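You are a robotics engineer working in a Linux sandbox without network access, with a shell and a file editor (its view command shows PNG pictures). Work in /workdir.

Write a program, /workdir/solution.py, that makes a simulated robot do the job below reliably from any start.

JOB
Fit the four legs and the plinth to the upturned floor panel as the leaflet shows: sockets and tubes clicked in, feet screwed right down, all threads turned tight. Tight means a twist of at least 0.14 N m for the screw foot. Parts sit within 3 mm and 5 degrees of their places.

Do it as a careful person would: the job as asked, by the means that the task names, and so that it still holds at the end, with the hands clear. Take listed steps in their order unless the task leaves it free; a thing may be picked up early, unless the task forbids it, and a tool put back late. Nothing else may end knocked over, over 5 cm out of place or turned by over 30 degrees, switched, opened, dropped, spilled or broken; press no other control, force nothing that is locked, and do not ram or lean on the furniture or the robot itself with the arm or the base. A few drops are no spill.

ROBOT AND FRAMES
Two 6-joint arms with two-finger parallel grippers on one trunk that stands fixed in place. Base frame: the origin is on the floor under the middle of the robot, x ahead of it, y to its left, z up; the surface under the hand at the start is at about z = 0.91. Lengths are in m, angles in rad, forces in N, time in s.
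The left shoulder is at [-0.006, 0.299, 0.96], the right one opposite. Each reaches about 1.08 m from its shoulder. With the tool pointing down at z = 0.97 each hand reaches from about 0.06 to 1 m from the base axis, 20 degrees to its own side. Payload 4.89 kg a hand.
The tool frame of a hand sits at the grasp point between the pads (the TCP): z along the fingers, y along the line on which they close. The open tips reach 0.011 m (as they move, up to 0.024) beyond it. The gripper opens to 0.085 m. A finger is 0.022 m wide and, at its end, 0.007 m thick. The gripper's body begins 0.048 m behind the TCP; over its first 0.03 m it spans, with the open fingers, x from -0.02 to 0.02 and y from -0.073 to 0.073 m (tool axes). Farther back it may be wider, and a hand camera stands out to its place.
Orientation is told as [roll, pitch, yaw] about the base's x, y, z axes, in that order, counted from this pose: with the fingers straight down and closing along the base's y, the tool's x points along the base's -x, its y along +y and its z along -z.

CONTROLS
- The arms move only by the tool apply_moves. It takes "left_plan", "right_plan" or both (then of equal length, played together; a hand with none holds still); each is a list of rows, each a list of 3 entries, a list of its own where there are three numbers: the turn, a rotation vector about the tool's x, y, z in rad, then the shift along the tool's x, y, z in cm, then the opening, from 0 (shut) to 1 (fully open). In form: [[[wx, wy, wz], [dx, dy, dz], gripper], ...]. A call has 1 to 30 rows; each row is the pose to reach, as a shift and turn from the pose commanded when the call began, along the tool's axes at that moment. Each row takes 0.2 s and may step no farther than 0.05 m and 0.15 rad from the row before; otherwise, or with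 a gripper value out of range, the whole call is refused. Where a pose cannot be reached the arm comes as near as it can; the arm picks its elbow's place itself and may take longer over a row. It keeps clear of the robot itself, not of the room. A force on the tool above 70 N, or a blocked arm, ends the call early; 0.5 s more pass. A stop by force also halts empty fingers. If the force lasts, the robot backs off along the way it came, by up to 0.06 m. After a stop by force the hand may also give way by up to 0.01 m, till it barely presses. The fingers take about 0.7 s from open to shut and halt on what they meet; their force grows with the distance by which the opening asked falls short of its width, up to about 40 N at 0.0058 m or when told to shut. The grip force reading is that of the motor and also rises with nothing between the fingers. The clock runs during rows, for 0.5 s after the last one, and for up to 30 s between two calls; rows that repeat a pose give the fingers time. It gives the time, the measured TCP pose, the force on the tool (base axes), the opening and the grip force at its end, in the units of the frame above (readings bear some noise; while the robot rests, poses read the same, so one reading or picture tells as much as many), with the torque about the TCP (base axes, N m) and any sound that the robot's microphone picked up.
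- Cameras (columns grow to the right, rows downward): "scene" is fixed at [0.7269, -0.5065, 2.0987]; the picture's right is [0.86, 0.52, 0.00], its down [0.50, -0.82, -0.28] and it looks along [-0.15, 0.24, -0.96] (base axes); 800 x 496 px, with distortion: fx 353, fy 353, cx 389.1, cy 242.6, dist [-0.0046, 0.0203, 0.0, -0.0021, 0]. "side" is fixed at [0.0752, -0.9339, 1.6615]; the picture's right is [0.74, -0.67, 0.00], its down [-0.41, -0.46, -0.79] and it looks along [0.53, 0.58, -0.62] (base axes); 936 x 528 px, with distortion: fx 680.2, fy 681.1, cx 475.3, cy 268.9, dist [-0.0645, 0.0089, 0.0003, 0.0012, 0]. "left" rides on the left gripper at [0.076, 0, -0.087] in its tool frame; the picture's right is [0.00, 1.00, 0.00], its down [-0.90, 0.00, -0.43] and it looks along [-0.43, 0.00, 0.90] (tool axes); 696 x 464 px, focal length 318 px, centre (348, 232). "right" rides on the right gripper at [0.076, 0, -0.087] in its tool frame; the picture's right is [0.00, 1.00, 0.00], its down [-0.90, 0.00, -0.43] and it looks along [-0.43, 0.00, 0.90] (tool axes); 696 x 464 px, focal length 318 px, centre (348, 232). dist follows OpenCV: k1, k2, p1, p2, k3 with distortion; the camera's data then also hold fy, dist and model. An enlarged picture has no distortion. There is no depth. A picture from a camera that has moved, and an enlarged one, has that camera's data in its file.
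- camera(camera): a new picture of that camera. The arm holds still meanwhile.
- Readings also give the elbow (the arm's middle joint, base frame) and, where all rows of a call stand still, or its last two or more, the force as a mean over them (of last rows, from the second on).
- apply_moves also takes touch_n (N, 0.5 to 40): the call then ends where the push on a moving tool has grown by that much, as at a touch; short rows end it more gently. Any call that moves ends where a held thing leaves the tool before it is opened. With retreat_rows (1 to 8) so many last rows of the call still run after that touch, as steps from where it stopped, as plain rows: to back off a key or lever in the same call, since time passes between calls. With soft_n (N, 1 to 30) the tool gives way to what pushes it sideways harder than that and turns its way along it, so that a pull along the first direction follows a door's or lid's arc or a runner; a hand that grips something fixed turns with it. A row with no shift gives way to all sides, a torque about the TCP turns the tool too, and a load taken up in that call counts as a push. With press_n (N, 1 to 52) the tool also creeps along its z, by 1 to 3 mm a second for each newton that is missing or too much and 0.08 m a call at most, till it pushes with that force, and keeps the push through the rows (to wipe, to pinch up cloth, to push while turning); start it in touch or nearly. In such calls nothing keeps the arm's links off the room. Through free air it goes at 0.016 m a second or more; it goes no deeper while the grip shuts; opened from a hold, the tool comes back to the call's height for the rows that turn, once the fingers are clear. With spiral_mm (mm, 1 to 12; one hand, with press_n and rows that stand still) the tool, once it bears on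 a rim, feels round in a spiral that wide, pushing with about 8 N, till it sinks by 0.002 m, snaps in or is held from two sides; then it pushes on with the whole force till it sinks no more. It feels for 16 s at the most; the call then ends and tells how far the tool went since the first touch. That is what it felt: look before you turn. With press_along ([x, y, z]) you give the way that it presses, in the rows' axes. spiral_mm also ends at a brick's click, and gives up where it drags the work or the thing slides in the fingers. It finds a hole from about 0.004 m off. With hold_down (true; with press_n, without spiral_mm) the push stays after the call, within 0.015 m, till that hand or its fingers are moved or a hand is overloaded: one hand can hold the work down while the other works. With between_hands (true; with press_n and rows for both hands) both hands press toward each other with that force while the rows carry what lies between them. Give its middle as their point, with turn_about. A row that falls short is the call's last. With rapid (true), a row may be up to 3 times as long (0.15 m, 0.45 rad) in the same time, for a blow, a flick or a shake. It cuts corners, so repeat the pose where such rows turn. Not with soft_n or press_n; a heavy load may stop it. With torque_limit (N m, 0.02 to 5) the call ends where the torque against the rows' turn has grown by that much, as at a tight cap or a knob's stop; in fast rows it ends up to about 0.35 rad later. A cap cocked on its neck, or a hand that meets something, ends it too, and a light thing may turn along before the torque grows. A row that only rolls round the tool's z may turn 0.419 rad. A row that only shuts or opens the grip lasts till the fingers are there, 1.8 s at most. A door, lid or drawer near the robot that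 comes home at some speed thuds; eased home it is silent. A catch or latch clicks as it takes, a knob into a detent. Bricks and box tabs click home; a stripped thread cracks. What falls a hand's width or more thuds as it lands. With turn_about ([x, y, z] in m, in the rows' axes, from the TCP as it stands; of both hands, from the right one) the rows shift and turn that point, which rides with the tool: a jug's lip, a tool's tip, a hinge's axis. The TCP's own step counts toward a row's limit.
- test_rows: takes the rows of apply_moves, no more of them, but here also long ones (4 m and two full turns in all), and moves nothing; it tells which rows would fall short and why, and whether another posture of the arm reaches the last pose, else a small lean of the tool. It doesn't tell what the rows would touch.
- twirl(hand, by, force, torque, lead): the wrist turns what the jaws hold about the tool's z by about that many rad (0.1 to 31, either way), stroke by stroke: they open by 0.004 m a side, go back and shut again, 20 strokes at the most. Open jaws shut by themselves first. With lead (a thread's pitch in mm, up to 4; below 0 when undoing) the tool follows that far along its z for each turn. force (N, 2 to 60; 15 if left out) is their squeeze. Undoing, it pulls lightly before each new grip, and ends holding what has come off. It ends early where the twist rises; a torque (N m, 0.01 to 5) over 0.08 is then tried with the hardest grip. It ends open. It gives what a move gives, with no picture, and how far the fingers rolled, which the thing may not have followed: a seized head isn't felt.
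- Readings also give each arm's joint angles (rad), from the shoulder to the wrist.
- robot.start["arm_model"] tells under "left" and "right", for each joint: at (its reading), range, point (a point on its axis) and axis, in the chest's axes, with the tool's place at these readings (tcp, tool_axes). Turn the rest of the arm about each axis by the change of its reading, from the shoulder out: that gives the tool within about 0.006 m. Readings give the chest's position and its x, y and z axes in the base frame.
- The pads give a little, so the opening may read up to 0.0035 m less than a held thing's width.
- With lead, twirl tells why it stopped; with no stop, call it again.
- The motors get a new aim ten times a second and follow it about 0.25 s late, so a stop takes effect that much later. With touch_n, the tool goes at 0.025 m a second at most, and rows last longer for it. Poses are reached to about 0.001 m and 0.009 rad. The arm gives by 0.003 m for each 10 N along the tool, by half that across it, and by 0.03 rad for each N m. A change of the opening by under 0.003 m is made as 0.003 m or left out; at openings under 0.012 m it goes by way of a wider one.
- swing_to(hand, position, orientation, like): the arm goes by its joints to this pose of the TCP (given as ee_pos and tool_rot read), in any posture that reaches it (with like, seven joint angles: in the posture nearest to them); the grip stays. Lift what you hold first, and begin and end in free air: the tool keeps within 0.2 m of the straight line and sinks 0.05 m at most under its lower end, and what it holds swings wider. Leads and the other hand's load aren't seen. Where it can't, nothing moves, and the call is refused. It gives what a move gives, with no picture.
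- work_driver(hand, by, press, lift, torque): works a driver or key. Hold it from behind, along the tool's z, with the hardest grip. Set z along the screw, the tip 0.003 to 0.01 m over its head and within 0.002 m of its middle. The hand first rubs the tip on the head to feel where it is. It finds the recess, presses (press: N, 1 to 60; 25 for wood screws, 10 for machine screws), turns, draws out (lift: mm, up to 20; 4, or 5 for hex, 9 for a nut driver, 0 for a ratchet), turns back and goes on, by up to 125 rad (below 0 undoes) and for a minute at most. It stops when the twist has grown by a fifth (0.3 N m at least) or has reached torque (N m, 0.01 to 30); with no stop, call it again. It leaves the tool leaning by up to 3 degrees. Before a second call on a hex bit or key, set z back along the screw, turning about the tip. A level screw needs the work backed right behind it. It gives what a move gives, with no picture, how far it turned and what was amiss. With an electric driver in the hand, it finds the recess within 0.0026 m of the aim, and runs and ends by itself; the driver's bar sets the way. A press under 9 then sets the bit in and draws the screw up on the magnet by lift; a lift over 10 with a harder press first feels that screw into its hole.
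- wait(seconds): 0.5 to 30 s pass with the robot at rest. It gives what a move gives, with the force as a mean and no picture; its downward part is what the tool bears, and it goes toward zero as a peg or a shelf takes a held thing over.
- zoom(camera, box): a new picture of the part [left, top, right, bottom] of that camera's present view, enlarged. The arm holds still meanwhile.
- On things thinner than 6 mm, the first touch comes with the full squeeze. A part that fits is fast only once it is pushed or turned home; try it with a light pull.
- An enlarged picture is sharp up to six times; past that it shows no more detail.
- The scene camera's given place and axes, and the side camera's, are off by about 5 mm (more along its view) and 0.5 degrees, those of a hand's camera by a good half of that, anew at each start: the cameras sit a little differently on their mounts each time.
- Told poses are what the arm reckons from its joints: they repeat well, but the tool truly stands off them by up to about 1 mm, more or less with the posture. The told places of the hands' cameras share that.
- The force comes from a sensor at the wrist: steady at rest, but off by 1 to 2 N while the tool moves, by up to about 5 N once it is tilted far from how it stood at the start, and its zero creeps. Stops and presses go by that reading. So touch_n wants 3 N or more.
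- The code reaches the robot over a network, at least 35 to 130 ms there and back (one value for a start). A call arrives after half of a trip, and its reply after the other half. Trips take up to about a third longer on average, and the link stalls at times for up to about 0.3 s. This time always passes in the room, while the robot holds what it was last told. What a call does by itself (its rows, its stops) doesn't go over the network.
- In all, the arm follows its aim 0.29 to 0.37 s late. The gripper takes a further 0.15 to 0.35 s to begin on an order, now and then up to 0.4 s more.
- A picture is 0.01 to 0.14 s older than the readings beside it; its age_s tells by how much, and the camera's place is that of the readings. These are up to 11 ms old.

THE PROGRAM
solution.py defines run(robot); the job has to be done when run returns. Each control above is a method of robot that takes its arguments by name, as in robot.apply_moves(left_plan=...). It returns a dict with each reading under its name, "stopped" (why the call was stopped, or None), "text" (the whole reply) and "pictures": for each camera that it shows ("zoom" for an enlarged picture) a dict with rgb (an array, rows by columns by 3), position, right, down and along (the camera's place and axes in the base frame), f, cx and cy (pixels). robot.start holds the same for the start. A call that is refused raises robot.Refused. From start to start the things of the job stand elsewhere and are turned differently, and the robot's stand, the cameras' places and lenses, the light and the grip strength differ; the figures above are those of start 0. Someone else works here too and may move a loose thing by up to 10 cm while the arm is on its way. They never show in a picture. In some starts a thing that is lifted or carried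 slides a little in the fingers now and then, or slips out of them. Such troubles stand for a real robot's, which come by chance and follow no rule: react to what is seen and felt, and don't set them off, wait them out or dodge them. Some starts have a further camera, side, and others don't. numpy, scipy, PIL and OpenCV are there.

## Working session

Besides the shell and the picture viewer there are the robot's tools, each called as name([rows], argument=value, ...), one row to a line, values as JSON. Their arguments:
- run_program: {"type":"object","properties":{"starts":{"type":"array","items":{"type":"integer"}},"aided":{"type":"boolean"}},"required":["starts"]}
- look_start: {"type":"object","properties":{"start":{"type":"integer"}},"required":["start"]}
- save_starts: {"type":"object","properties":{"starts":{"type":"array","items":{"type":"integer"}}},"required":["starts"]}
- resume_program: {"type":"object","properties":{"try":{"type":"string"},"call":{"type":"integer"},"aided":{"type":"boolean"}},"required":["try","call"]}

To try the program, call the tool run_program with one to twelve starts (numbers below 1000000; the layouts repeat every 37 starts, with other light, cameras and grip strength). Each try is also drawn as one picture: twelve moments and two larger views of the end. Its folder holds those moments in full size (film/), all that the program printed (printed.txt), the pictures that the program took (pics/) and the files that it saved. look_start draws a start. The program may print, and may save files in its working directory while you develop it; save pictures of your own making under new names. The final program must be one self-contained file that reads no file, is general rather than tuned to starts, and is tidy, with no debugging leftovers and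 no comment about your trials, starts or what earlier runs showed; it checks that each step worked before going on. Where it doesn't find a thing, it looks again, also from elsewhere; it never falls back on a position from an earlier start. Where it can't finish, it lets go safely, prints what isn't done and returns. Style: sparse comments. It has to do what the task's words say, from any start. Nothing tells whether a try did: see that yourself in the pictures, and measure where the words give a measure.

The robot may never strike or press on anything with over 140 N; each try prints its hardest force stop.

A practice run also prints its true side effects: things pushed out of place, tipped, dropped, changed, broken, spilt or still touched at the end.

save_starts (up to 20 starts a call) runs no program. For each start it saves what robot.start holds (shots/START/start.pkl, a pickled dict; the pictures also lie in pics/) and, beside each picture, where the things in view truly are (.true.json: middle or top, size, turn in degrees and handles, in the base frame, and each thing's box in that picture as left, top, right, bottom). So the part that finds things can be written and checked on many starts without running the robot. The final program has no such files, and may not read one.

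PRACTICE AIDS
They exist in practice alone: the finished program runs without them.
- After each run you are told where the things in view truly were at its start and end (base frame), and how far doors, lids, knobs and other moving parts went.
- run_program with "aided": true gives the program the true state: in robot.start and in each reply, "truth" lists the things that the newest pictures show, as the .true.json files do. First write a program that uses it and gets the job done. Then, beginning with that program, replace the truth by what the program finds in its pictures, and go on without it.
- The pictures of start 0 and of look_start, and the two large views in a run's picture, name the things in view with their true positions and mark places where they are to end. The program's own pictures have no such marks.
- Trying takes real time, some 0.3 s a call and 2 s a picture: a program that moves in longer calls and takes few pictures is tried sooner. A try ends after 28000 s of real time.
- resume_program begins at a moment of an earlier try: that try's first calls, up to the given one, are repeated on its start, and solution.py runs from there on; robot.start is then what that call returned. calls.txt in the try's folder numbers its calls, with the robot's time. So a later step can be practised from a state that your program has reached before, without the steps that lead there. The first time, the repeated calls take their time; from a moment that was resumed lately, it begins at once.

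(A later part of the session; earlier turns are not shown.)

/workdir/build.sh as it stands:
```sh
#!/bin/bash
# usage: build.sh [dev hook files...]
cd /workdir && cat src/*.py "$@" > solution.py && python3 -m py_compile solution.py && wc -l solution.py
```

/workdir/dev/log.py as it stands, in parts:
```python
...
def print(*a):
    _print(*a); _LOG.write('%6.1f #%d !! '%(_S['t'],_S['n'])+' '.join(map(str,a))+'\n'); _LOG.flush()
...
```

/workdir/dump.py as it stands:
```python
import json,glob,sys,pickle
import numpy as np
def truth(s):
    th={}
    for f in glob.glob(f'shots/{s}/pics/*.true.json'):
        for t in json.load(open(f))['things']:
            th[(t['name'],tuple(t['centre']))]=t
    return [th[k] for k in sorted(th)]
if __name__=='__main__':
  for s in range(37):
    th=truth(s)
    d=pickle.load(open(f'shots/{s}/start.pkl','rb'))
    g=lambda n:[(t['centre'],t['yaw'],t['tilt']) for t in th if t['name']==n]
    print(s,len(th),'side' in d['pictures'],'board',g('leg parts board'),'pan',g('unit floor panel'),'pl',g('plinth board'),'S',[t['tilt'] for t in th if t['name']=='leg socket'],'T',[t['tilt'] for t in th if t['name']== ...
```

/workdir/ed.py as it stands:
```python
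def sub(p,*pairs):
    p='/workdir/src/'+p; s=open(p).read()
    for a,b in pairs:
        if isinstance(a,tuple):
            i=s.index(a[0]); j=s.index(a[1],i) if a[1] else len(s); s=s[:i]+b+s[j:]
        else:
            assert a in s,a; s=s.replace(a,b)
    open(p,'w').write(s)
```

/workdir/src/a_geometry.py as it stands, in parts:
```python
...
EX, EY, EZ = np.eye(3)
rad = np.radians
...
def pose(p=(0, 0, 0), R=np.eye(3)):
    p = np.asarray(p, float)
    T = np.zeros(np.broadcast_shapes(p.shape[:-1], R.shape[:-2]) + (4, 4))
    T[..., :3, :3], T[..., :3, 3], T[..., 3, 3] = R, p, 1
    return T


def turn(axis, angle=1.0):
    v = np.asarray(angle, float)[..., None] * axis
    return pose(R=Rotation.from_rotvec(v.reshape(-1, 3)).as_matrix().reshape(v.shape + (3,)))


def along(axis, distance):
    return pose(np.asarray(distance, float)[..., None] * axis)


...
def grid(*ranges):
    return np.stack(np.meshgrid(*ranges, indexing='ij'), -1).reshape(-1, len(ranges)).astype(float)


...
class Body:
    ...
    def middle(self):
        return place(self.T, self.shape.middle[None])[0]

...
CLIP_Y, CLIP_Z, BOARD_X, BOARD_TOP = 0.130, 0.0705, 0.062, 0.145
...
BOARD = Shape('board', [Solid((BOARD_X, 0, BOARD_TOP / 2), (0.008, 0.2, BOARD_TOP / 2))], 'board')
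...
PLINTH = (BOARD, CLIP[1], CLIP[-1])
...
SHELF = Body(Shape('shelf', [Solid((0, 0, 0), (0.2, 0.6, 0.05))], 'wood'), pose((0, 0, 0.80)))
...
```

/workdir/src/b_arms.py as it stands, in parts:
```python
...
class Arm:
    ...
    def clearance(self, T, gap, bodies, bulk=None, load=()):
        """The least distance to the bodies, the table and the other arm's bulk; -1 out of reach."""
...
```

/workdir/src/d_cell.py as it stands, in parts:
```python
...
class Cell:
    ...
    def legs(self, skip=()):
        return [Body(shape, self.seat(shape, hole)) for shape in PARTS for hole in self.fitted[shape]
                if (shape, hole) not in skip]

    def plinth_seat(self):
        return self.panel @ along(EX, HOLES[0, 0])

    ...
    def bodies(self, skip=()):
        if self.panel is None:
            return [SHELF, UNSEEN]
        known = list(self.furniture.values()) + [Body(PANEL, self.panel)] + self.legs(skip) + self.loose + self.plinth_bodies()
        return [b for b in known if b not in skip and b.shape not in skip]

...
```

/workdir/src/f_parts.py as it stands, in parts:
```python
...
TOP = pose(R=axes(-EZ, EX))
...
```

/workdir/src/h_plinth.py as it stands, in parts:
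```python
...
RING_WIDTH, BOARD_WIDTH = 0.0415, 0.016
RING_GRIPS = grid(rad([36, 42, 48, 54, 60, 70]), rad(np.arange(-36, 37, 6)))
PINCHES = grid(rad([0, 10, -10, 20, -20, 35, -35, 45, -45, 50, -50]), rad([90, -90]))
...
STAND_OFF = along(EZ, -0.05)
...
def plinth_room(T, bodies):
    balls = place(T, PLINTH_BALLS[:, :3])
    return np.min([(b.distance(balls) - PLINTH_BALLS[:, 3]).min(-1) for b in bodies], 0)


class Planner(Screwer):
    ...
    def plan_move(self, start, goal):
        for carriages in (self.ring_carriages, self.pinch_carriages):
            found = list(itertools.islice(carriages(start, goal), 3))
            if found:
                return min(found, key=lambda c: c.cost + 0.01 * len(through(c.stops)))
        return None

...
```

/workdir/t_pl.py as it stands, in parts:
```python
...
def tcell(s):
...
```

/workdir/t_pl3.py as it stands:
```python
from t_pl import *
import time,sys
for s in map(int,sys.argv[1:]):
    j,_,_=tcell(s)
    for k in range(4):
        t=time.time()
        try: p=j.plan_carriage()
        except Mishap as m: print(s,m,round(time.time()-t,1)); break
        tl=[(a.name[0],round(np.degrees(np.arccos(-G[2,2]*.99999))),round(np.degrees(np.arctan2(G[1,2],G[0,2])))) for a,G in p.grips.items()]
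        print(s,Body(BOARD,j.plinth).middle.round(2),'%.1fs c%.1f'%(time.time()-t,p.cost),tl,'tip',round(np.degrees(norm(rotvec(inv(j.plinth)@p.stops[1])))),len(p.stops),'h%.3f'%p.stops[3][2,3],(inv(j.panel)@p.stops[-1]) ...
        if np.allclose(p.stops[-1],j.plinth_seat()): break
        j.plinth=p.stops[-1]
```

```bash
cd /workdir && ./build.sh dev/log.py >/dev/null; head -20 rv.py; cat > t_x.py <<'E'
from t_pl import *
import time
j,pa,pl=tcell(29)
print(pa['centre'],pl['centre'],pl['yaw'],[b.middle.round(2) for b in j.loose])
for x,y in grid([-0.03,0.0,-0.06],[-0.04,0,0.04,0.08]):
    p=j.panel@pose((x,y,0))@turn(EZ,np.pi/2)@along(EX,-BOARD_X)
    t=time.time()
    room=plinth_room(p[None], j.legs()+j.loose+[SHELF])[0]
    lean, yaw = RING_GRIPS.T
    G = {arm: pose((0, arm.side * CLIP_Y, CLIP_Z)) @ turn(EZ, yaw) @ turn(EY, -lean) @ TOP @ along(EZ, -0.006) for arm in j.arms}
    at=lambda T,a:(np.minimum(a.clearance(T@G[a],.0595,j.bodies(PLINTH)),a.clearance(T@G[a]@STAND_OFF,.0595,j.bodies(PLINTH)))>.002)
    print(x,y,Body(BOARD,p).middle.round(2),'%.3f'%room,[(at(j.plinth,a).sum(),at(p,a).sum(),(at(p,a)&at(j.plinth,a)).sum()) for a in j.arms],bool(j.plan_move(j.plinth,p)),bool(j.plan_move(p,j.plinth_seat())),round(time.time()-t,1),flush=True)
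E
python3 t_x.py 2>&1 | sed 's/np.int64//g'
```

```text
# view logged pictures with the model drawn in:  rv.py run pic pic ...   (state at the next call is drawn)
from off import *
import sys
def stream(f):
    f=open(f,'rb'); out=[]
    while True:
        try: out.append(pickle.load(f))
        except EOFError: return out
ALL={s.name:s for s in PARTS+(TRAY,LEAFLET,STAND,SHELF.shape,UNSEEN.shape)}
def log(*a,**k): pass
class Rb:
    start={'pictures':{}}
for n,y in (('left',.56),('right',-.56)):
    Rb.start.update({n+'_tool_rot':[0,0,0],n+'_ee_pos':[.36,y,1.26],n+'_finger_gap':.085,n+'_wrist_force':[0,0,0],n+'_wrist_torque':[0,0,0]})
def mk(l):
    out=[]
    for n,T,sc in l: b=Body(ALL[n],T); b.score=sc; out.append(b)
    return out
def job_of(d):
    j=Job(Rb); j.panel,j.plinth,j.plinth_fitted=d['panel'],d['plinth'],d['plinth_fitted']; j.furniture={b.shape:b for b in [SHELF]+mk(d['furniture'][1:])}; j.loose=mk(d['loose'])
[0.63, 0.014, 0.928] [0.893, 0.068, 0.991] -95.0 [array([ 0.83, -0.25,  0.94])]
-0.03 -0.04 [0.59 0.04 1.01] 0.027 [((35), (4), (2)), ((0), (6), (0))] False True 1.2
-0.03 0.0 [0.63 0.04 1.01] 0.054 [((35), (11), (9)), ((0), (11), (0))] False True 1.2
-0.03 0.04 [0.67 0.04 1.01] 0.055 [((35), (31), (22)), ((0), (27), (0))] False True 0.8
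-0.03 0.08 [0.71 0.04 1.01] 0.015 [((35), (45), (28)), ((0), (41), (0))] False True 0.9
0.0 -0.04 [0.59 0.01 1.01] 0.005 [((35), (0), (0)), ((0), (31), (0))] False True 1.1
0.0 0.0 [0.63 0.01 1.01] 0.037 [((35), (0), (0)), ((0), (32), (0))] False True 1.1
0.0 0.04 [0.67 0.01 1.01] 0.055 [((35), (10), (8)), ((0), (43), (0))] False True 1.1
0.0 0.08 [0.71 0.01 1.01] 0.015 [((35), (39), (23)), ((0), (51), (0))] False True 0.8
-0.06 -0.04 [0.59 0.07 1.01] 0.006 [((35), (30), (20)), ((0), (0), (0))] False True 1.3
-0.06 0.0 [0.63 0.07 1.01] 0.037 [((35), (36), (26)), ((0), (0), (0))] False True 1.3
-0.06 0.04 [0.67 0.07 1.01] 0.054 [((35), (43), (30)), ((0), (12), (0))] False True 0.8
-0.06 0.08 [0.71 0.07 1.01] 0.015 [((35), (50), (30)), ((0), (38), (0))] False True 1.0
```

```bash
cd /workdir && cat > t_x.py <<'E'
from t_pl import *
j,pa,pl=tcell(29)
a=j.arms[1]
for spin in (0,np.pi):
  print('spin',spin)
  for lean in (6,12,18,24,30,36,42,48):
    yaw=rad(np.arange(-36,37,6))
    G=pose((0, a.side * CLIP_Y, CLIP_Z)) @ turn(EZ, yaw) @ turn(EY, -rad(lean)) @ TOP @turn(EZ,spin)@ along(EZ, -0.006)
    T=j.plinth@G; b=j.bodies(PLINTH)+[Body(BOARD,j.plinth)]
    r=np.min([a.clearance(T,.0595,b),a.clearance(T@STAND_OFF,.0595,b),a.clearance(along(EZ,.045)@T,.0415,j.bodies(PLINTH))],0)
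    print(lean,' '.join('%4d'%(x*1e3) if x>-.5 else '   .' for x in r))
E
python3 t_x.py
```

```text
spin 0
6    7    7    7    7    7    7    7    7    7    .    .    7    7
12   12   13   11   10   12   10   10   12   14    .    .   14   12
18    9    4    0    0    1    0    0    3    9    .    .   14   10
24    5   -1   -7   -9   -6   -9   -7   -1    5    .    .    7    3
30    4   -4  -11  -15  -12  -15  -12   -4    4    .    .    0   -1
36   -1   -5  -14  -21  -16  -21  -14   -5   -1    .    .   -5   -6
42   -8  -14  -18  -24  -21  -25  -18  -14   -9    .    .  -10   -8
48  -14  -22  -28  -30  -30  -30  -28  -22  -14    .    .  -13  -10
spin 3.141592653589793
6    1   -2   -3   -3   -3   -3   -3   -2    1    7   15   13    9
12   -4  -10  -13  -13  -13  -13  -13  -11   -4    3   13   17   12
18   -5  -14  -22  -24  -24  -24  -23  -15   -5    4   14   14   10
24   -1  -10  -18  -23  -23  -23  -19  -11   -1    8   11    7    3
30    2   -6  -13  -18  -17  -18  -14   -6    1    8    3    0   -1
36   -1   -5  -10  -13  -16  -14  -10   -5   -1    1   -4   -5   -6
42   -8  -14  -18  -20  -21  -20  -18  -14   -9   -5  -10  -10   -8
48  -14  -22  -28  -30  -30  -30  -28  -22  -14  -13  -15  -13  -10
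```

```bash
cd /workdir && python3 - <<'E'
from ed import sub
sub('h_plinth.py',("rad([36, 42, 48, 54, 60, 70])","rad([12, 18, 27, 36, 42, 48, 54, 60, 70])"))
E
./build.sh dev/log.py >/dev/null; python3 t_pl3.py 29 28 3 6 7 8 10 25 0 1 2 2>&1 | sed 's/np.int64//g'
```

```text
29 [0.93 0.07 0.99] 0.2s c3.4 [('l', 48, -24), ('r', 27, 12)] tip 0 6 h1.083 [0.045 0.   ]
28 [ 1.01 -0.13  0.99] 0.5s c3.2 [('r', 20, -90)] tip 28 9 h1.113 [-0.065 -0.109]
28 [ 0.78 -0.25  1.01] 0.2s c1.4 [('l', 42, -12), ('r', 42, 36)] tip 0 6 h1.083 [0.045 0.   ]
3 [0.84 0.1  0.99] 1.2s c0.5 [('l', 20, 90)] tip 0 9 h1.083 [-0.066  0.1  ]
3 [0.64 0.08 1.01] 0.5s c1.6 [('l', 42, -36), ('r', 42, 36)] tip 0 6 h1.083 [0.045 0.   ]
6 [0.9  0.02 0.99] 1.1s c1.7 [('l', 20, 90)] tip 14 9 h1.083 [-0.066  0.1  ]
6 [0.64 0.1  1.01] 0.4s c1.5 [('l', 48, 12), ('r', 36, -36)] tip 0 6 h1.083 [0.045 0.   ]
7 [0.83 0.09 0.99] 0.3s c1.7 [('l', 20, -90)] tip 14 9 h1.083 [0.045 0.   ]
8 [0.95 0.03 0.98] 0.7s c2.5 [('l', 20, 90)] tip 21 9 h1.083 [-0.066  0.1  ]
8 [0.64 0.1  1.01] 0.4s c1.5 [('l', 48, 12), ('r', 36, -36)] tip 0 6 h1.083 [0.045 0.   ]
10 [0.89 0.01 0.99] 0.8s c1.8 [('l', 10, 90)] tip 14 9 h1.083 [-0.066  0.1  ]
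10 [0.68 0.1  1.01] 0.4s c1.6 [('l', 42, -36), ('r', 42, 36)] tip 0 6 h1.083 [0.045 0.   ]
25 [0.89 0.16 0.99] 0.9s c1.7 [('l', 20, 90)] tip 14 9 h1.083 [-0.066  0.1  ]
25 [0.67 0.09 1.01] 0.4s c1.6 [('l', 42, -36), ('r', 42, 36)] tip 0 6 h1.083 [0.045 0.   ]
0 [ 0.89 -0.02  0.99] 0.5s c1.3 [('l', 42, -36), ('r', 42, 36)] tip 0 6 h1.014 [0.045 0.   ]
1 [0.94 0.05 0.99] 0.5s c1.4 [('l', 42, -36), ('r', 42, 36)] tip 0 6 h1.014 [0.045 0.   ]
2 [ 1.   -0.04  0.99] 0.4s c1.2 [('l', 42, -36), ('r', 42, 36)] tip 0 6 h1.014 [0.045 0.   ]
```

```bash
cd /workdir && cp -r src bak/src_030 && ./build.sh dev/log.py
```

```text
2122 solution.py
```

run_program(starts=[66,77,80,82,84,99,102,85], aided=true)

```text
start 66: the program ran to its end; ended at 1084 s after 561 calls; force stops 0; side effects: none; picture: runs/030_start66/film.png
truly, at the start (base frame, m): unit floor panel middle [0.63, 0.014, 0.928], turned 179.0 degrees; plinth board middle [0.893, 0.068, 0.991], turned -95.0 degrees; leg socket middle [0.541, 0.26, 0.947], turned -90.0 degrees; leg socket middle [0.479, 0.409, 0.931], turned -100.0 degrees; leg socket middle [0.541, -0.26, 0.947], turned -90.0 degrees; leg socket middle [0.487, -0.364, 0.94], turned 3.0 degrees; leg tube middle [0.63, 0.236, 0.935], turned 162.0 degrees; leg tube middle [0.61, 0.41, 0.933], turned 90.0 degrees; leg tube middle [0.657, -0.232, 0.935], turned -179.0 degrees; leg tube middle [0.601, -0.276, 0.976], turned -3.0 degrees; screw foot middle [0.713, 0.263, 0.944], turned 23.0 degrees; screw foot middle [0.776, 0.424, 0.929], turned -29.0 degrees; screw foot middle [0.827, -0.251, 0.935], turned -77.0 degrees; screw foot middle [0.722, -0.359, 0.945], turned 99.0 degrees; leg parts board middle [0.639, 0.0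, 0.925], turned -90.0 degrees
truly, at the end (base frame, m): unit floor panel middle [0.63, 0.014, 0.928], turned 179.0 degrees; plinth board middle [0.629, -0.057, 1.009], turned 179.0 degrees; leg socket middle [0.762, 0.118, 0.948], turned -125.0 degrees; leg socket middle [0.502, 0.121, 0.948], turned -134.0 degrees; leg socket middle [0.5, -0.029, 0.948], turned 11.0 degrees; leg socket middle [0.76, -0.032, 0.948], turned 28.0 degrees; leg tube middle [0.502, 0.121, 1.0], turned 29.0 degrees; leg tube middle [0.762, 0.118, 1.0], turned 160.0 degrees; leg tube middle [0.76, -0.032, 1.0], turned -166.0 degrees; leg tube middle [0.5, -0.029, 1.0], turned -175.0 degrees; screw foot middle [0.713, 0.263, 0.944], turned 23.0 degrees; screw foot middle [0.776, 0.424, 0.929], turned -29.0 degrees; screw foot middle [0.827, -0.251, 0.935], turned -77.0 degrees; screw foot middle [0.686, -0.358, 0.944], turned 98.0 degrees
Trying again: the plinth does not sit in its place.
Trying again: the plinth does not sit in its place.
Trying again: the plinth does not sit in its place.
Trying again: the plinth does not sit in its place.
Trying again: the plinth does not sit in its place.
Trying again: the plinth does not sit in its place.
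Giving up: too many tries.
Not done: foot 1, foot 2, foot 3, foot 4, plinth.
end t=1084 calls 561 pics 188 cpu 83

start 77: the program ran to its end; ended at 1301 s after 620 calls; force stops 0; side effects: none; picture: runs/030_start77/film.png
truly, at the start (base frame, m): unit floor panel middle [0.642, -0.024, 0.928], turned -90.0 degrees; plinth board middle [0.877, 0.099, 0.991], turned 93.0 degrees; leg socket middle [0.483, 0.242, 0.94], turned 92.0 degrees; leg socket middle [0.472, 0.348, 0.938], turned 99.0 degrees; leg socket middle [0.541, -0.26, 0.947], turned -90.0 degrees; leg socket middle [0.486, -0.344, 0.94], turned 26.0 degrees; leg tube middle [0.615, 0.297, 0.935], turned -61.0 degrees; leg tube middle [0.686, 0.338, 0.935], turned -30.0 degrees; leg tube middle [0.705, -0.301, 0.935], turned -58.0 degrees; leg tube middle [0.617, -0.344, 0.935], turned -66.0 degrees; screw foot middle [0.762, 0.26, 0.945], turned -90.0 degrees; screw foot middle [0.82, 0.421, 0.935], turned 91.0 degrees; screw foot middle [0.685, -0.374, 0.944], turned 153.0 degrees; screw foot middle [0.799, -0.39, 0.945], turned -77.0 degrees; leg parts board middle [0.639, 0.0, 0.925], turned -90.0 degrees
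truly, at the end (base frame, m): unit floor panel middle [0.641, -0.022, 0.928], turned -91.0 degrees; plinth board middle [0.715, -0.023, 1.009], turned -91.0 degrees; leg socket middle [0.537, 0.109, 0.948], turned 68.0 degrees; leg socket middle [0.687, 0.108, 0.948], turned 109.0 degrees; leg socket middle [0.685, -0.152, 0.948], turned 173.0 degrees; leg socket middle [0.535, -0.151, 0.948], turned 48.0 degrees; leg tube middle [0.537, 0.109, 1.0], turned 37.0 degrees; leg tube middle [0.687, 0.108, 1.0], turned 143.0 degrees; leg tube middle [0.535, -0.151, 1.0], turned 167.0 degrees; leg tube middle [0.685, -0.152, 1.0], turned -156.0 degrees; screw foot middle [0.687, 0.108, 1.062], turned 11.0 degrees; screw foot middle [0.537, 0.109, 1.062], turned 173.0 degrees; screw foot middle [0.535, -0.151, 1.062], turned 26.0 degrees; screw foot middle [0.685, -0.152, 1.062], turned -66.0 degrees
All parts are fitted.
end t=1301 calls 620 pics 133 cpu 66

start 80: the program ran to its end; ended at 1268 s after 627 calls; force stops 0; side effects: none; picture: runs/030_start80/film.png
truly, at the start (base frame, m): unit floor panel middle [0.639, 0.0, 0.928], turned -90.0 degrees; plinth board middle [0.933, 0.015, 0.991], turned 86.0 degrees; leg socket middle [0.542, 0.26, 0.947], turned -90.0 degrees; leg socket middle [0.519, 0.418, 0.932], turned 24.0 degrees; leg socket middle [0.582, -0.246, 0.941], turned -60.0 degrees; leg socket middle [0.512, -0.413, 0.932], turned -39.0 degrees; leg tube middle [0.62, 0.26, 0.976], turned -120.0 degrees; leg tube middle [0.615, 0.337, 0.935], turned 21.0 degrees; leg tube middle [0.685, -0.346, 0.935], turned 63.0 degrees; leg tube middle [0.648, -0.408, 0.934], turned -90.0 degrees; screw foot middle [0.83,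 0.289, 0.929], turned -94.0 degrees; screw foot middle [0.724, 0.361, 0.945], turned 127.0 degrees; screw foot middle [0.804, -0.315, 0.944], turned -5.0 degrees; screw foot middle [0.73, -0.414, 0.935], turned 28.0 degrees; leg parts board middle [0.639, 0.0, 0.925], turned -90.0 degrees
truly, at the end (base frame, m): unit floor panel middle [0.641, 0.0, 0.928], turned -90.0 degrees; plinth board middle [0.714, 0.0, 1.009], turned -90.0 degrees; leg socket middle [0.535, 0.13, 0.948], turned -111.0 degrees; leg socket middle [0.685, 0.13, 0.948], turned 109.0 degrees; leg socket middle [0.535, -0.13, 0.948], turned -51.0 degrees; leg socket middle [0.685, -0.13, 0.948], turned 62.0 degrees; leg tube middle [0.535, 0.13, 1.0], turned -162.0 degrees; leg tube middle [0.685, 0.13, 1.0], turned 50.0 degrees; leg tube middle [0.535, -0.13, 1.0], turned -51.0 degrees; leg tube middle [0.685, -0.13, 1.0], turned -170.0 degrees; screw foot middle [0.535, 0.13, 1.062], turned -119.0 degrees; screw foot middle [0.685, 0.13, 1.062], turned 124.0 degrees; screw foot middle [0.535, -0.13, 1.062], turned -45.0 degrees; screw foot middle [0.685, -0.13, 1.062], turned -66.0 degrees
All parts are fitted.
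end t=1268 calls 627 pics 137 cpu 59

start 82: the program ran to its end; ended at 1322 s after 617 calls; force stops 0; side effects: none; picture: runs/030_start82/film.png
truly, at the start (base frame, m): unit floor panel middle [0.639, 0.0, 0.928], turned -90.0 degrees; plinth board middle [0.987, 0.027, 0.982], turned 89.0 degrees; leg socket middle [0.474, 0.275, 0.94], turned -92.0 degrees; leg socket middle [0.475, 0.381, 0.938], turned 126.0 degrees; leg socket middle [0.483, -0.252, 0.94], turned -21.0 degrees; leg socket middle [0.499, -0.415, 0.932], turned -25.0 degrees; leg tube middle [0.641, 0.298, 0.935], turned 36.0 degrees; leg tube middle [0.682, 0.389, 0.935], turned 100.0 degrees; leg tube middle [0.596, -0.202, 0.935], turned 154.0 degrees; leg tube middle [0.627, -0.292, 0.935], turned 141.0 degrees; screw foot middle [0.721, 0.278, 0.945], turned -90.0 degrees; screw foot middle [0.829, 0.338, 0.929], turned -23.0 degrees; screw foot middle [0.695, -0.24, 0.944], turned 1.0 degrees; screw foot middle [0.769, -0.436, 0.929], turned -10.0 degrees; leg parts board middle [0.639, 0.0, 0.925], turned -90.0 degrees
truly, at the end (base frame, m): unit floor panel middle [0.641, -0.003, 0.928], turned -91.0 degrees; plinth board middle [0.713, -0.004, 1.009], turned -91.0 degrees; leg socket middle [0.687, 0.126, 0.948], turned -140.0 degrees; leg socket middle [0.537, 0.128, 0.948], turned 119.0 degrees; leg socket middle [0.534, -0.132, 0.948], turned -7.0 degrees; leg socket middle [0.684, -0.134, 0.948], turned 72.0 degrees; leg tube middle [0.537, 0.128, 1.0], turned 37.0 degrees; leg tube middle [0.687, 0.126, 1.0], turned 161.0 degrees; leg tube middle [0.684, -0.134, 1.0], turned 176.0 degrees; leg tube middle [0.534, -0.132, 1.0], turned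 -163.0 degrees; screw foot middle [0.687, 0.126, 1.062], turned -111.0 degrees; screw foot middle [0.537, 0.128, 1.062], turned -73.0 degrees; screw foot middle [0.684, -0.134, 1.062], turned 13.0 degrees; screw foot middle [0.534, -0.132, 1.062], turned -110.0 degrees
All parts are fitted.
end t=1322 calls 617 pics 133 cpu 71

start 84: the program ran to its end; ended at 1377 s after 674 calls; force stops 0; side effects: none; picture: runs/030_start84/film.png
truly, at the start (base frame, m): unit floor panel middle [0.689, 0.0, 0.928], turned -90.0 degrees; plinth board middle [0.921, 0.007, 0.991], turned 87.0 degrees; leg socket middle [0.53, 0.248, 0.94], turned 73.0 degrees; leg socket middle [0.614, 0.418, 0.932], turned 103.0 degrees; leg socket middle [0.53, -0.319, 0.94], turned 171.0 degrees; leg socket middle [0.623, -0.42, 0.932], turned -69.0 degrees; leg tube middle [0.675, 0.273, 0.935], turned 2.0 degrees; leg tube middle [0.729, 0.362, 0.935], turned -74.0 degrees; leg tube middle [0.669, -0.291, 0.935], turned -37.0 degrees; leg tube middle [0.728, -0.376, 0.935], turned -10.0 degrees; screw foot middle [0.767, 0.239, 0.944], turned 15.0 degrees; screw foot middle [0.88, 0.365, 0.929], turned 94.0 degrees; screw foot middle [0.76, -0.26, 0.944], turned -13.0 degrees; screw foot middle [0.854, -0.309, 0.944], turned -32.0 degrees; leg parts board middle [0.689, 0.0, 0.925], turned -90.0 degrees
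truly, at the end (base frame, m): unit floor panel middle [0.691, 0.001, 0.928], turned -91.0 degrees; plinth board middle [0.762, 0.001, 1.009], turned -90.0 degrees; leg socket middle [0.586, 0.132, 0.948], turned 36.0 degrees; leg socket middle [0.736, 0.131, 0.948], turned -141.0 degrees; leg socket middle [0.584, -0.128, 0.948], turned -152.0 degrees; leg socket middle [0.734, -0.129, 0.948], turned 28.0 degrees; leg tube middle [0.586, 0.132, 1.0], turned 38.0 degrees; leg tube middle [0.736, 0.131, 1.0], turned 151.0 degrees; leg tube middle [0.734, -0.129, 1.0], turned -66.0 degrees; leg tube middle [0.584, -0.128, 1.0], turned -51.0 degrees; screw foot middle [0.736, 0.131, 1.062], turned 12.0 degrees; screw foot middle [0.586, 0.132, 1.062], turned 79.0 degrees; screw foot middle [0.734, -0.129, 1.062], turned -5.0 degrees; screw foot middle [0.584, -0.128, 1.062], turned 3.0 degrees
Trying again: no free way for the right hand.
Trying again: a socket cannot be gripped as it lies.
Trying again: a socket was not gripped.
All parts are fitted.
end t=1377 calls 674 pics 148 cpu 73

start 99: the program ran to its end; ended at 1348 s after 642 calls; force stops 0; side effects: none; picture: runs/030_start99/film.png
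truly, at the start (base frame, m): unit floor panel middle [0.677, -0.008, 0.928], turned -90.0 degrees; plinth board middle [0.922, 0.157, 0.991], turned 85.0 degrees; leg socket middle [0.619, 0.291, 0.941], turned -29.0 degrees; leg socket middle [0.6, 0.434, 0.936], turned 125.0 degrees; leg socket middle [0.582, -0.268, 0.947], turned -90.0 degrees; leg socket middle [0.623, -0.367, 0.941], turned 139.0 degrees; leg tube middle [0.736, 0.238, 0.935], turned -12.0 degrees; leg tube middle [0.735, 0.4, 0.934], turned 90.0 degrees; leg tube middle [0.692, -0.267, 0.976], turned -90.0 degrees; leg tube middle [0.726, -0.355, 0.935], turned -32.0 degrees; screw foot middle [0.798, 0.253, 0.945], turned -90.0 degrees; screw foot middle [0.797, 0.343, 0.945], turned -90.0 degrees; screw foot middle [0.802, -0.267, 0.945], turned -90.0 degrees; screw foot middle [0.872, -0.365, 0.929], turned 61.0 degrees; leg parts board middle [0.677, -0.008, 0.925], turned -90.0 degrees
truly, at the end (base frame, m): unit floor panel middle [0.681, -0.013, 0.928], turned -89.0 degrees; plinth board middle [0.753, -0.011, 1.009], turned -89.0 degrees; leg socket middle [0.573, 0.115, 0.948], turned -46.0 degrees; leg socket middle [0.723, 0.118, 0.948], turned 154.0 degrees; leg socket middle [0.727, -0.142, 0.948], turned -4.0 degrees; leg socket middle [0.577, -0.144, 0.948], turned 148.0 degrees; leg tube middle [0.573, 0.115, 1.0], turned 61.0 degrees; leg tube middle [0.723, 0.118, 1.0], turned 54.0 degrees; leg tube middle [0.727, -0.142, 1.0], turned -49.0 degrees; leg tube middle [0.577, -0.144, 1.0], turned 178.0 degrees; screw foot middle [0.573, 0.115, 1.062], turned -126.0 degrees; screw foot middle [0.723, 0.118, 1.062], turned -138.0 degrees; screw foot middle [0.727,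 -0.142, 1.062], turned -180.0 degrees; screw foot middle [0.577, -0.144, 1.062], turned 45.0 degrees
All parts are fitted.
end t=1348 calls 642 pics 136 cpu 62

start 102: the program ran to its end; ended at 1148 s after 508 calls; force stops 0; side effects: none; picture: runs/030_start102/film.png
truly, at the start (base frame, m): unit floor panel middle [0.789, -0.15, 0.928], turned -90.0 degrees; plinth board middle [1.047, -0.129, 0.991], turned 86.0 degrees; leg socket middle [0.623, 0.128, 0.94], turned -160.0 degrees; leg socket middle [0.624, 0.235, 0.938], turned 113.0 degrees; leg socket middle [0.651, -0.396, 0.941], turned -102.0 degrees; leg socket middle [0.694, -0.576, 0.932], turned -19.0 degrees; leg tube middle [0.767, 0.094, 0.935], turned 123.0 degrees; leg tube middle [0.761, 0.213, 0.935], turned -113.0 degrees; leg tube middle [0.847, -0.441, 0.935], turned 121.0 degrees; leg tube middle [0.762, -0.47, 0.935], turned 107.0 degrees; screw foot middle [0.863, 0.11, 0.944], turned -20.0 degrees; screw foot middle [1.001, 0.23, 0.929], turned 78.0 degrees; screw foot middle [0.905, -0.574, 0.929], turned 176.0 degrees; screw foot middle [0.804, -0.569, 0.933], turned -25.0 degrees
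truly, at the end (base frame, m): unit floor panel middle [0.792, -0.149, 0.928], turned -90.0 degrees; plinth board middle [0.864, -0.149, 1.009], turned -90.0 degrees; leg socket middle [0.837, -0.019, 0.948], turned -44.0 degrees; leg socket middle [0.687, -0.019, 0.948], turned 92.0 degrees; leg socket middle [0.686, -0.279, 0.948], turned -91.0 degrees; leg socket middle [0.836, -0.279, 0.948], turned 82.0 degrees; leg tube middle [0.687, -0.019, 1.0], turned 150.0 degrees; leg tube middle [0.837, -0.019, 1.0], turned 154.0 degrees; leg tube middle [0.836, -0.279, 1.0], turned -155.0 degrees; leg tube middle [0.686, -0.279, 1.0], turned -180.0 degrees; screw foot middle [0.837, -0.019, 1.062], turned 17.0 degrees; screw foot middle [1.001, 0.23, 0.929], turned 78.0 degrees; screw foot middle [0.905, -0.574, 0.929], turned 176.0 degrees; screw foot middle [0.836, -0.279, 1.062], turned 43.0 degrees
Trying again: there is no room for both hands at a leg.
Trying again: there is no room for both hands at a leg.
Trying again: there is no room for both hands at a leg.
Trying again: there is no room for both hands at a leg.
Trying again: there is no room for both hands at a leg.
Trying again: there is no room for both hands at a leg.
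Trying again: there is no room for both hands at a leg.
Trying again: there is no room for both hands at a leg.
Trying again: there is no room for both hands at a leg.
Trying again: there is no room for both hands at a leg.
Giving up: too many tries.
Not done: foot 2, foot 3, foot 4.
end t=1148 calls 508 pics 128 cpu 57

start 85: the program ran to its end; ended at 1959 s after 905 calls; force stops 0; side effects: none; picture: runs/030_start85/film.png
truly, at the start (base frame, m): unit floor panel middle [0.794, -0.053, 0.928], turned -90.0 degrees; plinth board middle [1.02, -0.05, 0.991], turned -90.0 degrees; leg socket middle [0.746, 0.186, 0.941], turned -99.0 degrees; leg socket middle [0.619, 0.33, 0.932], turned -58.0 degrees; leg socket middle [0.654, -0.315, 0.941], turned -43.0 degrees; leg socket middle [0.637, -0.42, 0.94], turned 146.0 degrees; leg tube middle [0.83, 0.228, 0.935], turned 36.0 degrees; leg tube middle [0.806, 0.335, 0.935], turned -51.0 degrees; leg tube middle [0.795, -0.279, 0.935], turned -5.0 degrees; leg tube middle [0.846, -0.384, 0.935], turned 14.0 degrees; screw foot middle [1.029, 0.227, 0.935], turned -13.0 degrees; screw foot middle [0.934, 0.36, 0.935], turned -179.0 degrees; screw foot middle [0.916, -0.313, 0.945], turned -90.0 degrees; screw foot middle [0.884, -0.465, 0.935], turned 61.0 degrees; leg parts board middle [0.794, -0.053, 0.925], turned -90.0 degrees
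truly, at the end (base frame, m): unit floor panel middle [0.793, -0.051, 0.928], turned -90.0 degrees; plinth board middle [0.864, -0.052, 1.009], turned -90.0 degrees; leg socket middle [0.838, 0.078, 0.948], turned -113.0 degrees; leg socket middle [0.688, 0.079, 0.948], turned -123.0 degrees; leg socket middle [0.837, -0.182, 0.948], turned -19.0 degrees; leg socket middle [0.687, -0.181, 0.948], turned 50.0 degrees; leg tube middle [0.688, 0.079, 1.0], turned 56.0 degrees; leg tube middle [0.838, 0.078, 1.0], turned 140.0 degrees; leg tube middle [0.687, -0.181, 1.0], turned -172.0 degrees; leg tube middle [0.837, -0.182, 1.0], turned -159.0 degrees; screw foot middle [0.688, 0.079, 1.062], turned -7.0 degrees; screw foot middle [0.838, 0.078, 1.062], turned 93.0 degrees; screw foot middle [0.687, -0.181, 1.062], turned 71.0 degrees; screw foot middle [0.837, -0.182, 1.062], turned 155.0 degrees
Trying again: a socket is no longer where it was.
Trying again: a socket was not gripped.
Trying again: a socket is not where it was.
Trying again: a socket is no longer where it was.
Trying again: a foot is no longer where it was.
All parts are fitted.
end t=1959 calls 905 pics 232 cpu 188
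```

```bash
cd /workdir; ./lg.sh 030_start66 | cut -c1-200 | head -50; ./lg.sh 030_start102 | cut -c1-200 | head -30
```

```text
== 030_start66
 229.8 #113 p37 lowered 10 [0.37, 0.45, 0.66] [1.5, -2.5, 6.4]
 553.5 #274 p80 carriage 3.8 left right [42.0, 27.0] onto_tubes=True
 615.7 #304 p90 plinth on 0.28 [1.04, -0.13, -0.61] [-0.14, 0.46, -0.09] 1.42 ERR [0.8, 1.2, -0.3] yaw -180.8/179.0 tilt 0
 615.7 #304 !! Trying again: the plinth does not sit in its place.
 640.1 #318 p96 plinth 0.17 [0.6, -0.03, 0.94] [-0.0, -0.0, -24.4] ERR [1.6, 14.4, 0.5] yaw -114.4/179.0 tilt 0
 676.8 #336 p104 carriage 3.7 left right [42.0, 48.0] onto_tubes=True
 690.0 #341 p106 standing 0.45 [-0.78, 2.07, -0.0] [-0.0, -0.0, -0.72] ERR [0.4, -3.5, -4.5] yaw -179.8/179.0 tilt 0
 706.3 #353 p110 lowered plinth 23.8 [-4.5, 1.8, -1.7] [3.9, -1.6, -4.2] [0.24, -0.06, -0.13] [0.16, -0.16, 0.1]
 712.1 #356 p110 make way [0.0, 0.0, 0.0] [15.1, 15.1, 15.1] 15.1
 718.0 #359 p111 TEXT left hand out of reach, approached as far as the arm can: row 4 (row 4: the arm would meet the other arm; short by 0.005 m and 0.017 rad)
 727.9 #365 p114 plinth on 0.32 [1.19, 2.74, 0.64] [-0.22, 1.12, -0.03] 1.97 ERR [1.0, 1.1, -0.4] yaw -180.7/179.0 tilt 1
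 727.9 #365 !! Trying again: the plinth does not sit in its place.
 761.2 #387 p124 carriage 1.9 left right [48.0, 27.0] onto_tubes=True
 816.6 #416 p134 plinth on 0.24 [1.65, -0.35, -0.72] [-0.16, 0.52, -0.06] 2.15 ERR [1.1, 0.7, -0.5] yaw -180.8/179.0 tilt 0
 816.6 #416 !! Trying again: the plinth does not sit in its place.
 838.8 #430 p140 plinth 0.43 [0.63, -0.03, 0.93] [0.0, 0.0, -90.8] ERR [1.3, -0.4, -4.5] yaw -180.8/179.0 tilt 0
 849.2 #438 p144 carriage 2.38 left right [54.0, 36.0] onto_tubes=True
 905.0 #464 p152 plinth on 0.28 [1.44, -0.01, -0.41] [-0.14, 0.49, 0.44] 2.23 ERR [0.2, 1.2, -0.2] yaw -180.3/180.0 tilt 0
 905.0 #464 !! Trying again: the plinth does not sit in its place.
 928.0 #478 p158 plinth 0.42 [0.63, -0.03, 0.93] [0.0, 0.0, -90.3] ERR [0.5, 0.2, -4.5] yaw -180.3/180.0 tilt 0
 938.7 #486 p162 carriage 2.35 left right [42.0, 36.0] onto_tubes=True
 993.1 #512 p170 plinth on 0.26 [1.22, -0.92, -0.14] [-0.13, 0.47, -0.05] 2.03 ERR [0.5, 1.2, 0.1] yaw -180.7/179.0 tilt 0
 993.1 #512 !! Trying again: the plinth does not sit in its place.
1014.3 #526 p176 plinth 0.43 [0.63, -0.03, 0.93] [0.0, 0.0, -90.8] ERR [1.2, 0.2, -4.5] yaw -180.8/179.0 tilt 0
1024.7 #534 p180 carriage 2.36 left right [42.0, 36.0] onto_tubes=True
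1080.7 #560 p188 plinth on 0.29 [1.02, 0.64, -0.42] [-0.15, 0.51, -0.37] 0.94 ERR [0.6, 0.4, -0.2] yaw -181.0/179.0 tilt 0
1080.7 #560 !! Trying again: the plinth does not sit in its place.
1080.7 #560 !! Giving up: too many tries.
1083.7 #561 !! Not done: foot 1, foot 2, foot 3, foot 4, plinth.
1083.7 #561 !! end t=1084 calls 561 pics 188 cpu 83
== 030_start102
 589.1 #261 p71 carriage 3.2 right [20.0]
 598.0 #264 p72 standing 0.4 [-0.33, -1.3, -0.0] [-0.0, -0.0, -0.12] ERR [0.4, -1.9, 0.5] yaw 86.0/86.0 tilt 0
 680.7 #299 p82 carriage 1.41 left right [42.0, 42.0] onto_tubes=True
 713.5 #314 p86 lowered plinth 53.6 [-0.1, 1.4, -4.7] [-4.4, -1.9, -0.5] [0.13, 0.05, -0.07] [0.08, 0.22, -0.04]
 748.4 #328 p90 plinth on 0.73 [0.8, -0.36, -0.93] [-0.11, -0.32, 0.48] 0.57 ERR [1.1, -1.2, -0.3] yaw -89.3/-89.0 tilt 0
 957.8 #410 p99 twist 0.58
1092.5 #471 !! Trying again: there is no room for both hands at a leg.
1098.3 #475 !! Trying again: there is no room for both hands at a leg.
1104.1 #479 !! Trying again: there is no room for both hands at a leg.
1109.9 #483 !! Trying again: there is no room for both hands at a leg.
1115.7 #487 !! Trying again: there is no room for both hands at a leg.
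1121.4 #491 !! Trying again: there is no room for both hands at a leg.
1127.2 #495 !! Trying again: there is no room for both hands at a leg.
1133.1 #499 !! Trying again: there is no room for both hands at a leg.
1138.8 #503 !! Trying again: there is no room for both hands at a leg.
1144.6 #507 !! Trying again: there is no room for both hands at a leg.
1144.6 #507 !! Giving up: too many tries.
1148.3 #508 !! Not done: foot 2, foot 3, foot 4.
1148.3 #508 !! end t=1148 calls 508 pics 128 cpu 57
```

```bash
cd /workdir && ./lg.sh 030_start84 030_start85 030_start77 030_start80 030_start82 030_start99 | cut -c1-170
```

```text
== 030_start84
 193.1 #90 p32 lowered 10 [-0.2, 0.6, 9.1] [-0.1, 1.1, 1.1]
 196.3 #91 p32 lowered None [-0.42, 1.17, 0.64] [-1.0, 0.6, 1.9]
 237.2 #112 p36 lowered 10 [0.05, -0.4, 1.13] [-0.1, -1.0, 1.8]
 250.9 #121 p38 inspect socket 0.5 [-1.68, 1.73, 2.32] ERR [1.7, 0.3, 2.7] tilt 130.8/0
 257.9 #123 p38 TEXT right hand out of reach, approached as far as the arm can: row 1 (row 1: the arm would meet the robot's body; short by 0.02 m and 0.105 rad)
 257.9 #123 p38 make way [0.0, 0.0, 0.0] [30.0, 30.0, 30.0] 30.0
 257.9 #123 !! Trying again: no free way for the right hand.
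 267.8 #128 p40 inspect socket 0.57 [0.45, 0.08, 0.48] ERR [2.2, 0.4, 3.2] tilt 141.0/0
 267.8 #128 !! Trying again: a socket cannot be gripped as it lies.
 275.6 #133 p42 inspect socket 0.57 [-1.4, -0.09, 1.11] ERR [0.8, 0.3, 4.3] tilt 142.2/0
 287.2 #138 !! Trying again: a socket was not gripped.
 405.1 #193 p58 lowered 10 [-0.1, 0.3, 4.2] [-0.3, -0.5, 1.1]
 610.9 #291 p83 carriage 1.85 left [20.0]
 691.9 #327 p94 carriage 1.46 left right [42.0, 42.0] onto_tubes=True
 746.2 #355 p104 plinth on 0.7 [0.06, -1.08, -0.21] [0.09, -0.25, -0.17] 1.39 ERR [-0.9, 0.1, 0.4] yaw -90.1/-90.0 tilt 0
 791.8 #374 p109 lowered 10 [-0.3, -1.0, 9.7] [0.1, -2.8, 1.0]
1096.5 #529 p131 lowered 10 [-0.4, -0.4, 9.6] [-0.6, -1.5, 0.8]
1358.0 #665 p146 twist 0.56
1376.7 #674 !! All parts are fitted.
1376.7 #674 !! end t=1377 calls 674 pics 148 cpu 73
== 030_start85
 243.0 #116 p37 lowered 10 [0.2, 0.33, 0.04] [1.4, 2.3, 8.0]
 376.6 #180 p60 inspect socket 0.45 [2.65, -0.16, -0.71] ERR [-0.2, -0.2, 2.9] tilt 91.7/25
 376.6 #180 !! Trying again: a socket is no longer where it was.
 379.0 #181 p60 TEXT left hand out of reach, approached as far as the arm can: row 3 (row 3: joint 3 at its end (1 is at the shoulder); short by 0.009 m and 0.0 rad)
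 379.0 #181 p60 make way [0.0, 1.0, 0.0] [30.0, 30.0, 30.0] -1000.0
 434.4 #202 p68 inspect socket 0.57 [-0.8, 0.1, 7.7] ERR [-1.7, -0.3, 1.2] tilt 116.2/25
 438.0 #204 p69 before 0.46 2.2
 442.7 #206 !! Trying again: a socket was not gripped.
 485.1 #226 p77 inspect socket 0.48 [2.0, 3.2, 1.4] ERR [0.1, 1.7, -0.6] tilt 55.7/26
 488.1 #228 p78 before 0.3 1.19
 488.1 #228 !! Trying again: a socket is not where it was.
 597.0 #275 p98 inspect socket 0.19 [-2.19, -0.06, 1.13] ERR [-101.1, 17.5, 36.0] tilt 55.8/0
 597.0 #275 !! Trying again: a socket is no longer where it was.
 707.4 #322 p118 inspect socket 0.48 [1.9, 5.7, 2.0] ERR [-0.1, 0.5, 5.5] tilt 123.6/26
 854.6 #387 p135 lowered 10 [-0.48, 0.27, 2.75] [0.6, -0.1, 1.0]
 858.2 #390 p135 press 50 [-5.7, 2.2, 32.1] 1042.9
 880.1 #402 p137 pressed home 1.04
 881.0 #403 p137 STOP stopped in row 1 (left hand): the held thing left the tool; the commanded pose is now the measured one
 916.6 #420 p142 in hand 0.79 [0.22, 0.75, 0.97] [-0.0, 6.3, -0.1] ERR [-1.2, 0.3, 0.6] tilt 6.0/6
1031.2 #469 p152 lowered 10 [0.54, -0.1, 2.12] [-1.3, -1.3, 2.0]
1098.0 #499 p162 carriage 1.19 left right [42.0, 42.0] onto_tubes=True
1154.5 #527 p172 plinth on 0.76 [0.75, 0.62, -1.8] [0.1, -0.06, 0.01] 1.21 ERR [-0.8, 0.4, -1.3] yaw -90.2/-90.0 tilt 0
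1523.1 #690 p192 twist 0.21
1593.8 #723 p198 lowered 10 [0.6, -1.1, 18.2] [-0.8, -2.4, 1.4]
1597.3 #724 p198 lowered None [-0.3, -2.4, 8.6] [0.3, 0.1, 0.3]
1781.2 #815 p215 inspect foot 0.28 [7.5, 0.7, -14.6] ERR [35.2, -15.6, -109.2] tilt 138.4/0
1781.2 #815 !! Trying again: a foot is no longer where it was.
1942.0 #896 p230 twist 0.51
1958.7 #905 !! All parts are fitted.
1958.7 #905 !! end t=1959 calls 905 pics 232 cpu 188
== 030_start77
 139.1 #65 p27 lowered 10 [-0.32, -0.35, -0.12] [-0.8, -3.7, 6.3]
 230.8 #113 p37 lowered 10 [0.02, -0.18, 0.19] [0.6, -0.5, 9.2]
 318.1 #155 p46 lowered 10 [0.41, 0.22, 2.29] [-0.8, -0.7, 2.2]
 528.6 #253 p71 carriage 0.47 left [20.0]
 618.8 #292 p82 carriage 1.51 left right [42.0, 42.0] onto_tubes=True
 672.9 #317 p90 plinth on 0.78 [2.1, 1.8, -3.6] [-0.28, -2.44, -0.18] 2.31 ERR [1.3, 0.5, -2.0] yaw -90.2/-90.0 tilt 2
 714.0 #335 p95 lowered 10 [0.3, -0.5, 9.0] [-1.8, -4.2, 8.6]
1030.7 #486 p117 in hand 0.76 [-1.57, 1.39, -0.53] [-0.0, 5.2, 0.0] ERR [0.5, 1.6, 0.1] tilt 5.4/3
1300.8 #620 !! All parts are fitted.
1300.8 #620 !! end t=1301 calls 620 pics 133 cpu 66
== 030_start80
  74.3 #47 p22 plinth 0.45 [0.96, 0.01, 0.92] [0.0, -0.0, 176.1] ERR [0.4, -1.0, 0.5] yaw 86.1/86.0 tilt 0
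 223.7 #110 p37 lowered 10 [0.08, -0.25, 0.41] [-1.4, -0.6, 8.8]
 310.9 #155 p47 lowered 10 [0.1, -0.7, 3.3] [-0.2, -0.3, 2.0]
 384.0 #192 p55 make way [0.0, 1.0, 0.0] [18.3, 30.0, 30.0] 3.6
 487.4 #243 p68 plinth 0.41 [0.96, 0.01, 0.92] [0.0, 0.0, 176.0] ERR [0.4, -0.2, 0.5] yaw 86.0/86.0 tilt 0
 508.1 #253 p72 carriage 1.72 left [20.0]
 517.5 #256 p73 standing 0.48 [0.29, 1.78, -0.0] [-0.0, -0.0, 0.04] ERR [0.7, 1.5, 0.5] yaw 86.1/86.0 tilt 0
 545.0 #265 p73 lowered plinth 5.4 [-0.2, -0.8, -4.9] [-0.03, -0.05, -0.04]
 546.2 #266 p73 lowered plinth 5.0 [-1.0, -1.2, -5.0] [0.03, -0.14, -0.07]
 588.2 #291 p83 carriage 1.53 left right [42.0, 42.0] onto_tubes=True
 602.3 #296 p85 standing 0.44 [0.14, -0.11, -0.0] [-0.0, -0.0, -0.32] ERR [0.1, -0.3, 0.5] yaw -90.6/-90.0 tilt 0
 641.9 #319 p93 plinth on 0.74 [2.6, 0.0, -3.1] [0.02, -2.68, -0.34] 0.95 ERR [0.7, -0.5, -0.4] yaw -90.1/-90.0 tilt 2
 688.9 #338 p98 lowered 10 [0.5, -0.8, 8.8] [0.8, -4.0, 6.7]
1154.8 #572 p131 lowered 10 [-0.5, 0.4, 9.6] [0.1, 0.5, 0.9]
1267.6 #627 !! All parts are fitted.
1267.6 #627 !! end t=1268 calls 627 pics 137 cpu 59
== 030_start82
 268.7 #130 p40 lowered 10 [-0.2, 0.0, 9.0] [-1.7, -0.5, 2.2]
 272.9 #131 p40 lowered None [0.49, -1.09, 0.55] [-0.6, -0.2, 1.5]
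 375.6 #177 p50 lowered 10 [0.6, 0.3, 3.8] [-0.1, -0.3, 2.4]
 529.0 #251 p70 carriage 2.49 left [20.0]
 539.7 #254 p71 standing 0.45 [0.35, 2.82, -0.0] [-0.0, -0.0, 0.11] ERR [-0.2, 2.5, 0.5] yaw 88.8/89.0 tilt 0
 570.1 #263 p71 lowered plinth 9.0 [0.8, -0.4, -5.6] [0.02, 0.13, 0.05]
 571.3 #264 p71 lowered plinth 8.8 [0.5, -0.1, -5.7] [-0.02, 0.07, 0.03]
 620.4 #291 p81 carriage 1.51 left right [42.0, 42.0] onto_tubes=True
 674.8 #316 p89 plinth on 0.74 [2.27, 0.03, -2.98] [0.05, -1.24, -0.41] 1.16 ERR [0.0, -0.2, -1.9] yaw -90.9/-91.0 tilt 1
 870.8 #407 p105 lowered 10 [0.4, -1.5, 17.5] [0.2, -1.8, -0.5]
 888.9 #408 p105 lowered None [-0.6, -5.5, 8.5] [10.2, 1.9, 7.2]
1321.8 #617 !! All parts are fitted.
1321.8 #617 !! end t=1322 calls 617 pics 133 cpu 71
== 030_start99
 235.2 #114 p37 lowered 10 [-0.22, 0.22, 2.12] [-1.0, 0.0, 2.2]
 280.7 #138 p42 lowered 10 [0.12, -0.12, -0.02] [-0.3, -2.7, 8.5]
 397.0 #194 p54 inspect tube 0.78 [-2.4, 3.0, 6.3] ERR [-1.3, 2.0, 7.7] tilt 96.6/90
 401.9 #196 p55 before 0.8 3.8
 556.1 #262 p72 carriage 1.73 left [20.0]
 645.1 #301 p83 carriage 1.46 left right [42.0, 42.0] onto_tubes=True
 699.8 #329 p93 plinth on 0.67 [1.61, 0.38, -0.77] [-0.05, -1.63, 0.69] 1.35 ERR [0.4, -0.1, 0.5] yaw -88.9/-89.0 tilt 1
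 987.7 #475 p112 twist 0.68
1053.7 #503 p119 lowered 10 [0.3, -1.6, 16.7] [0.0, -2.2, -0.2]
1072.3 #504 p119 lowered None [1.3, -5.5, 8.1] [1.7, -4.4, 7.1]
1326.0 #632 p134 twist 0.52
1347.9 #642 !! All parts are fitted.
1347.9 #642 !! end t=1348 calls 642 pics 136 cpu 62
```

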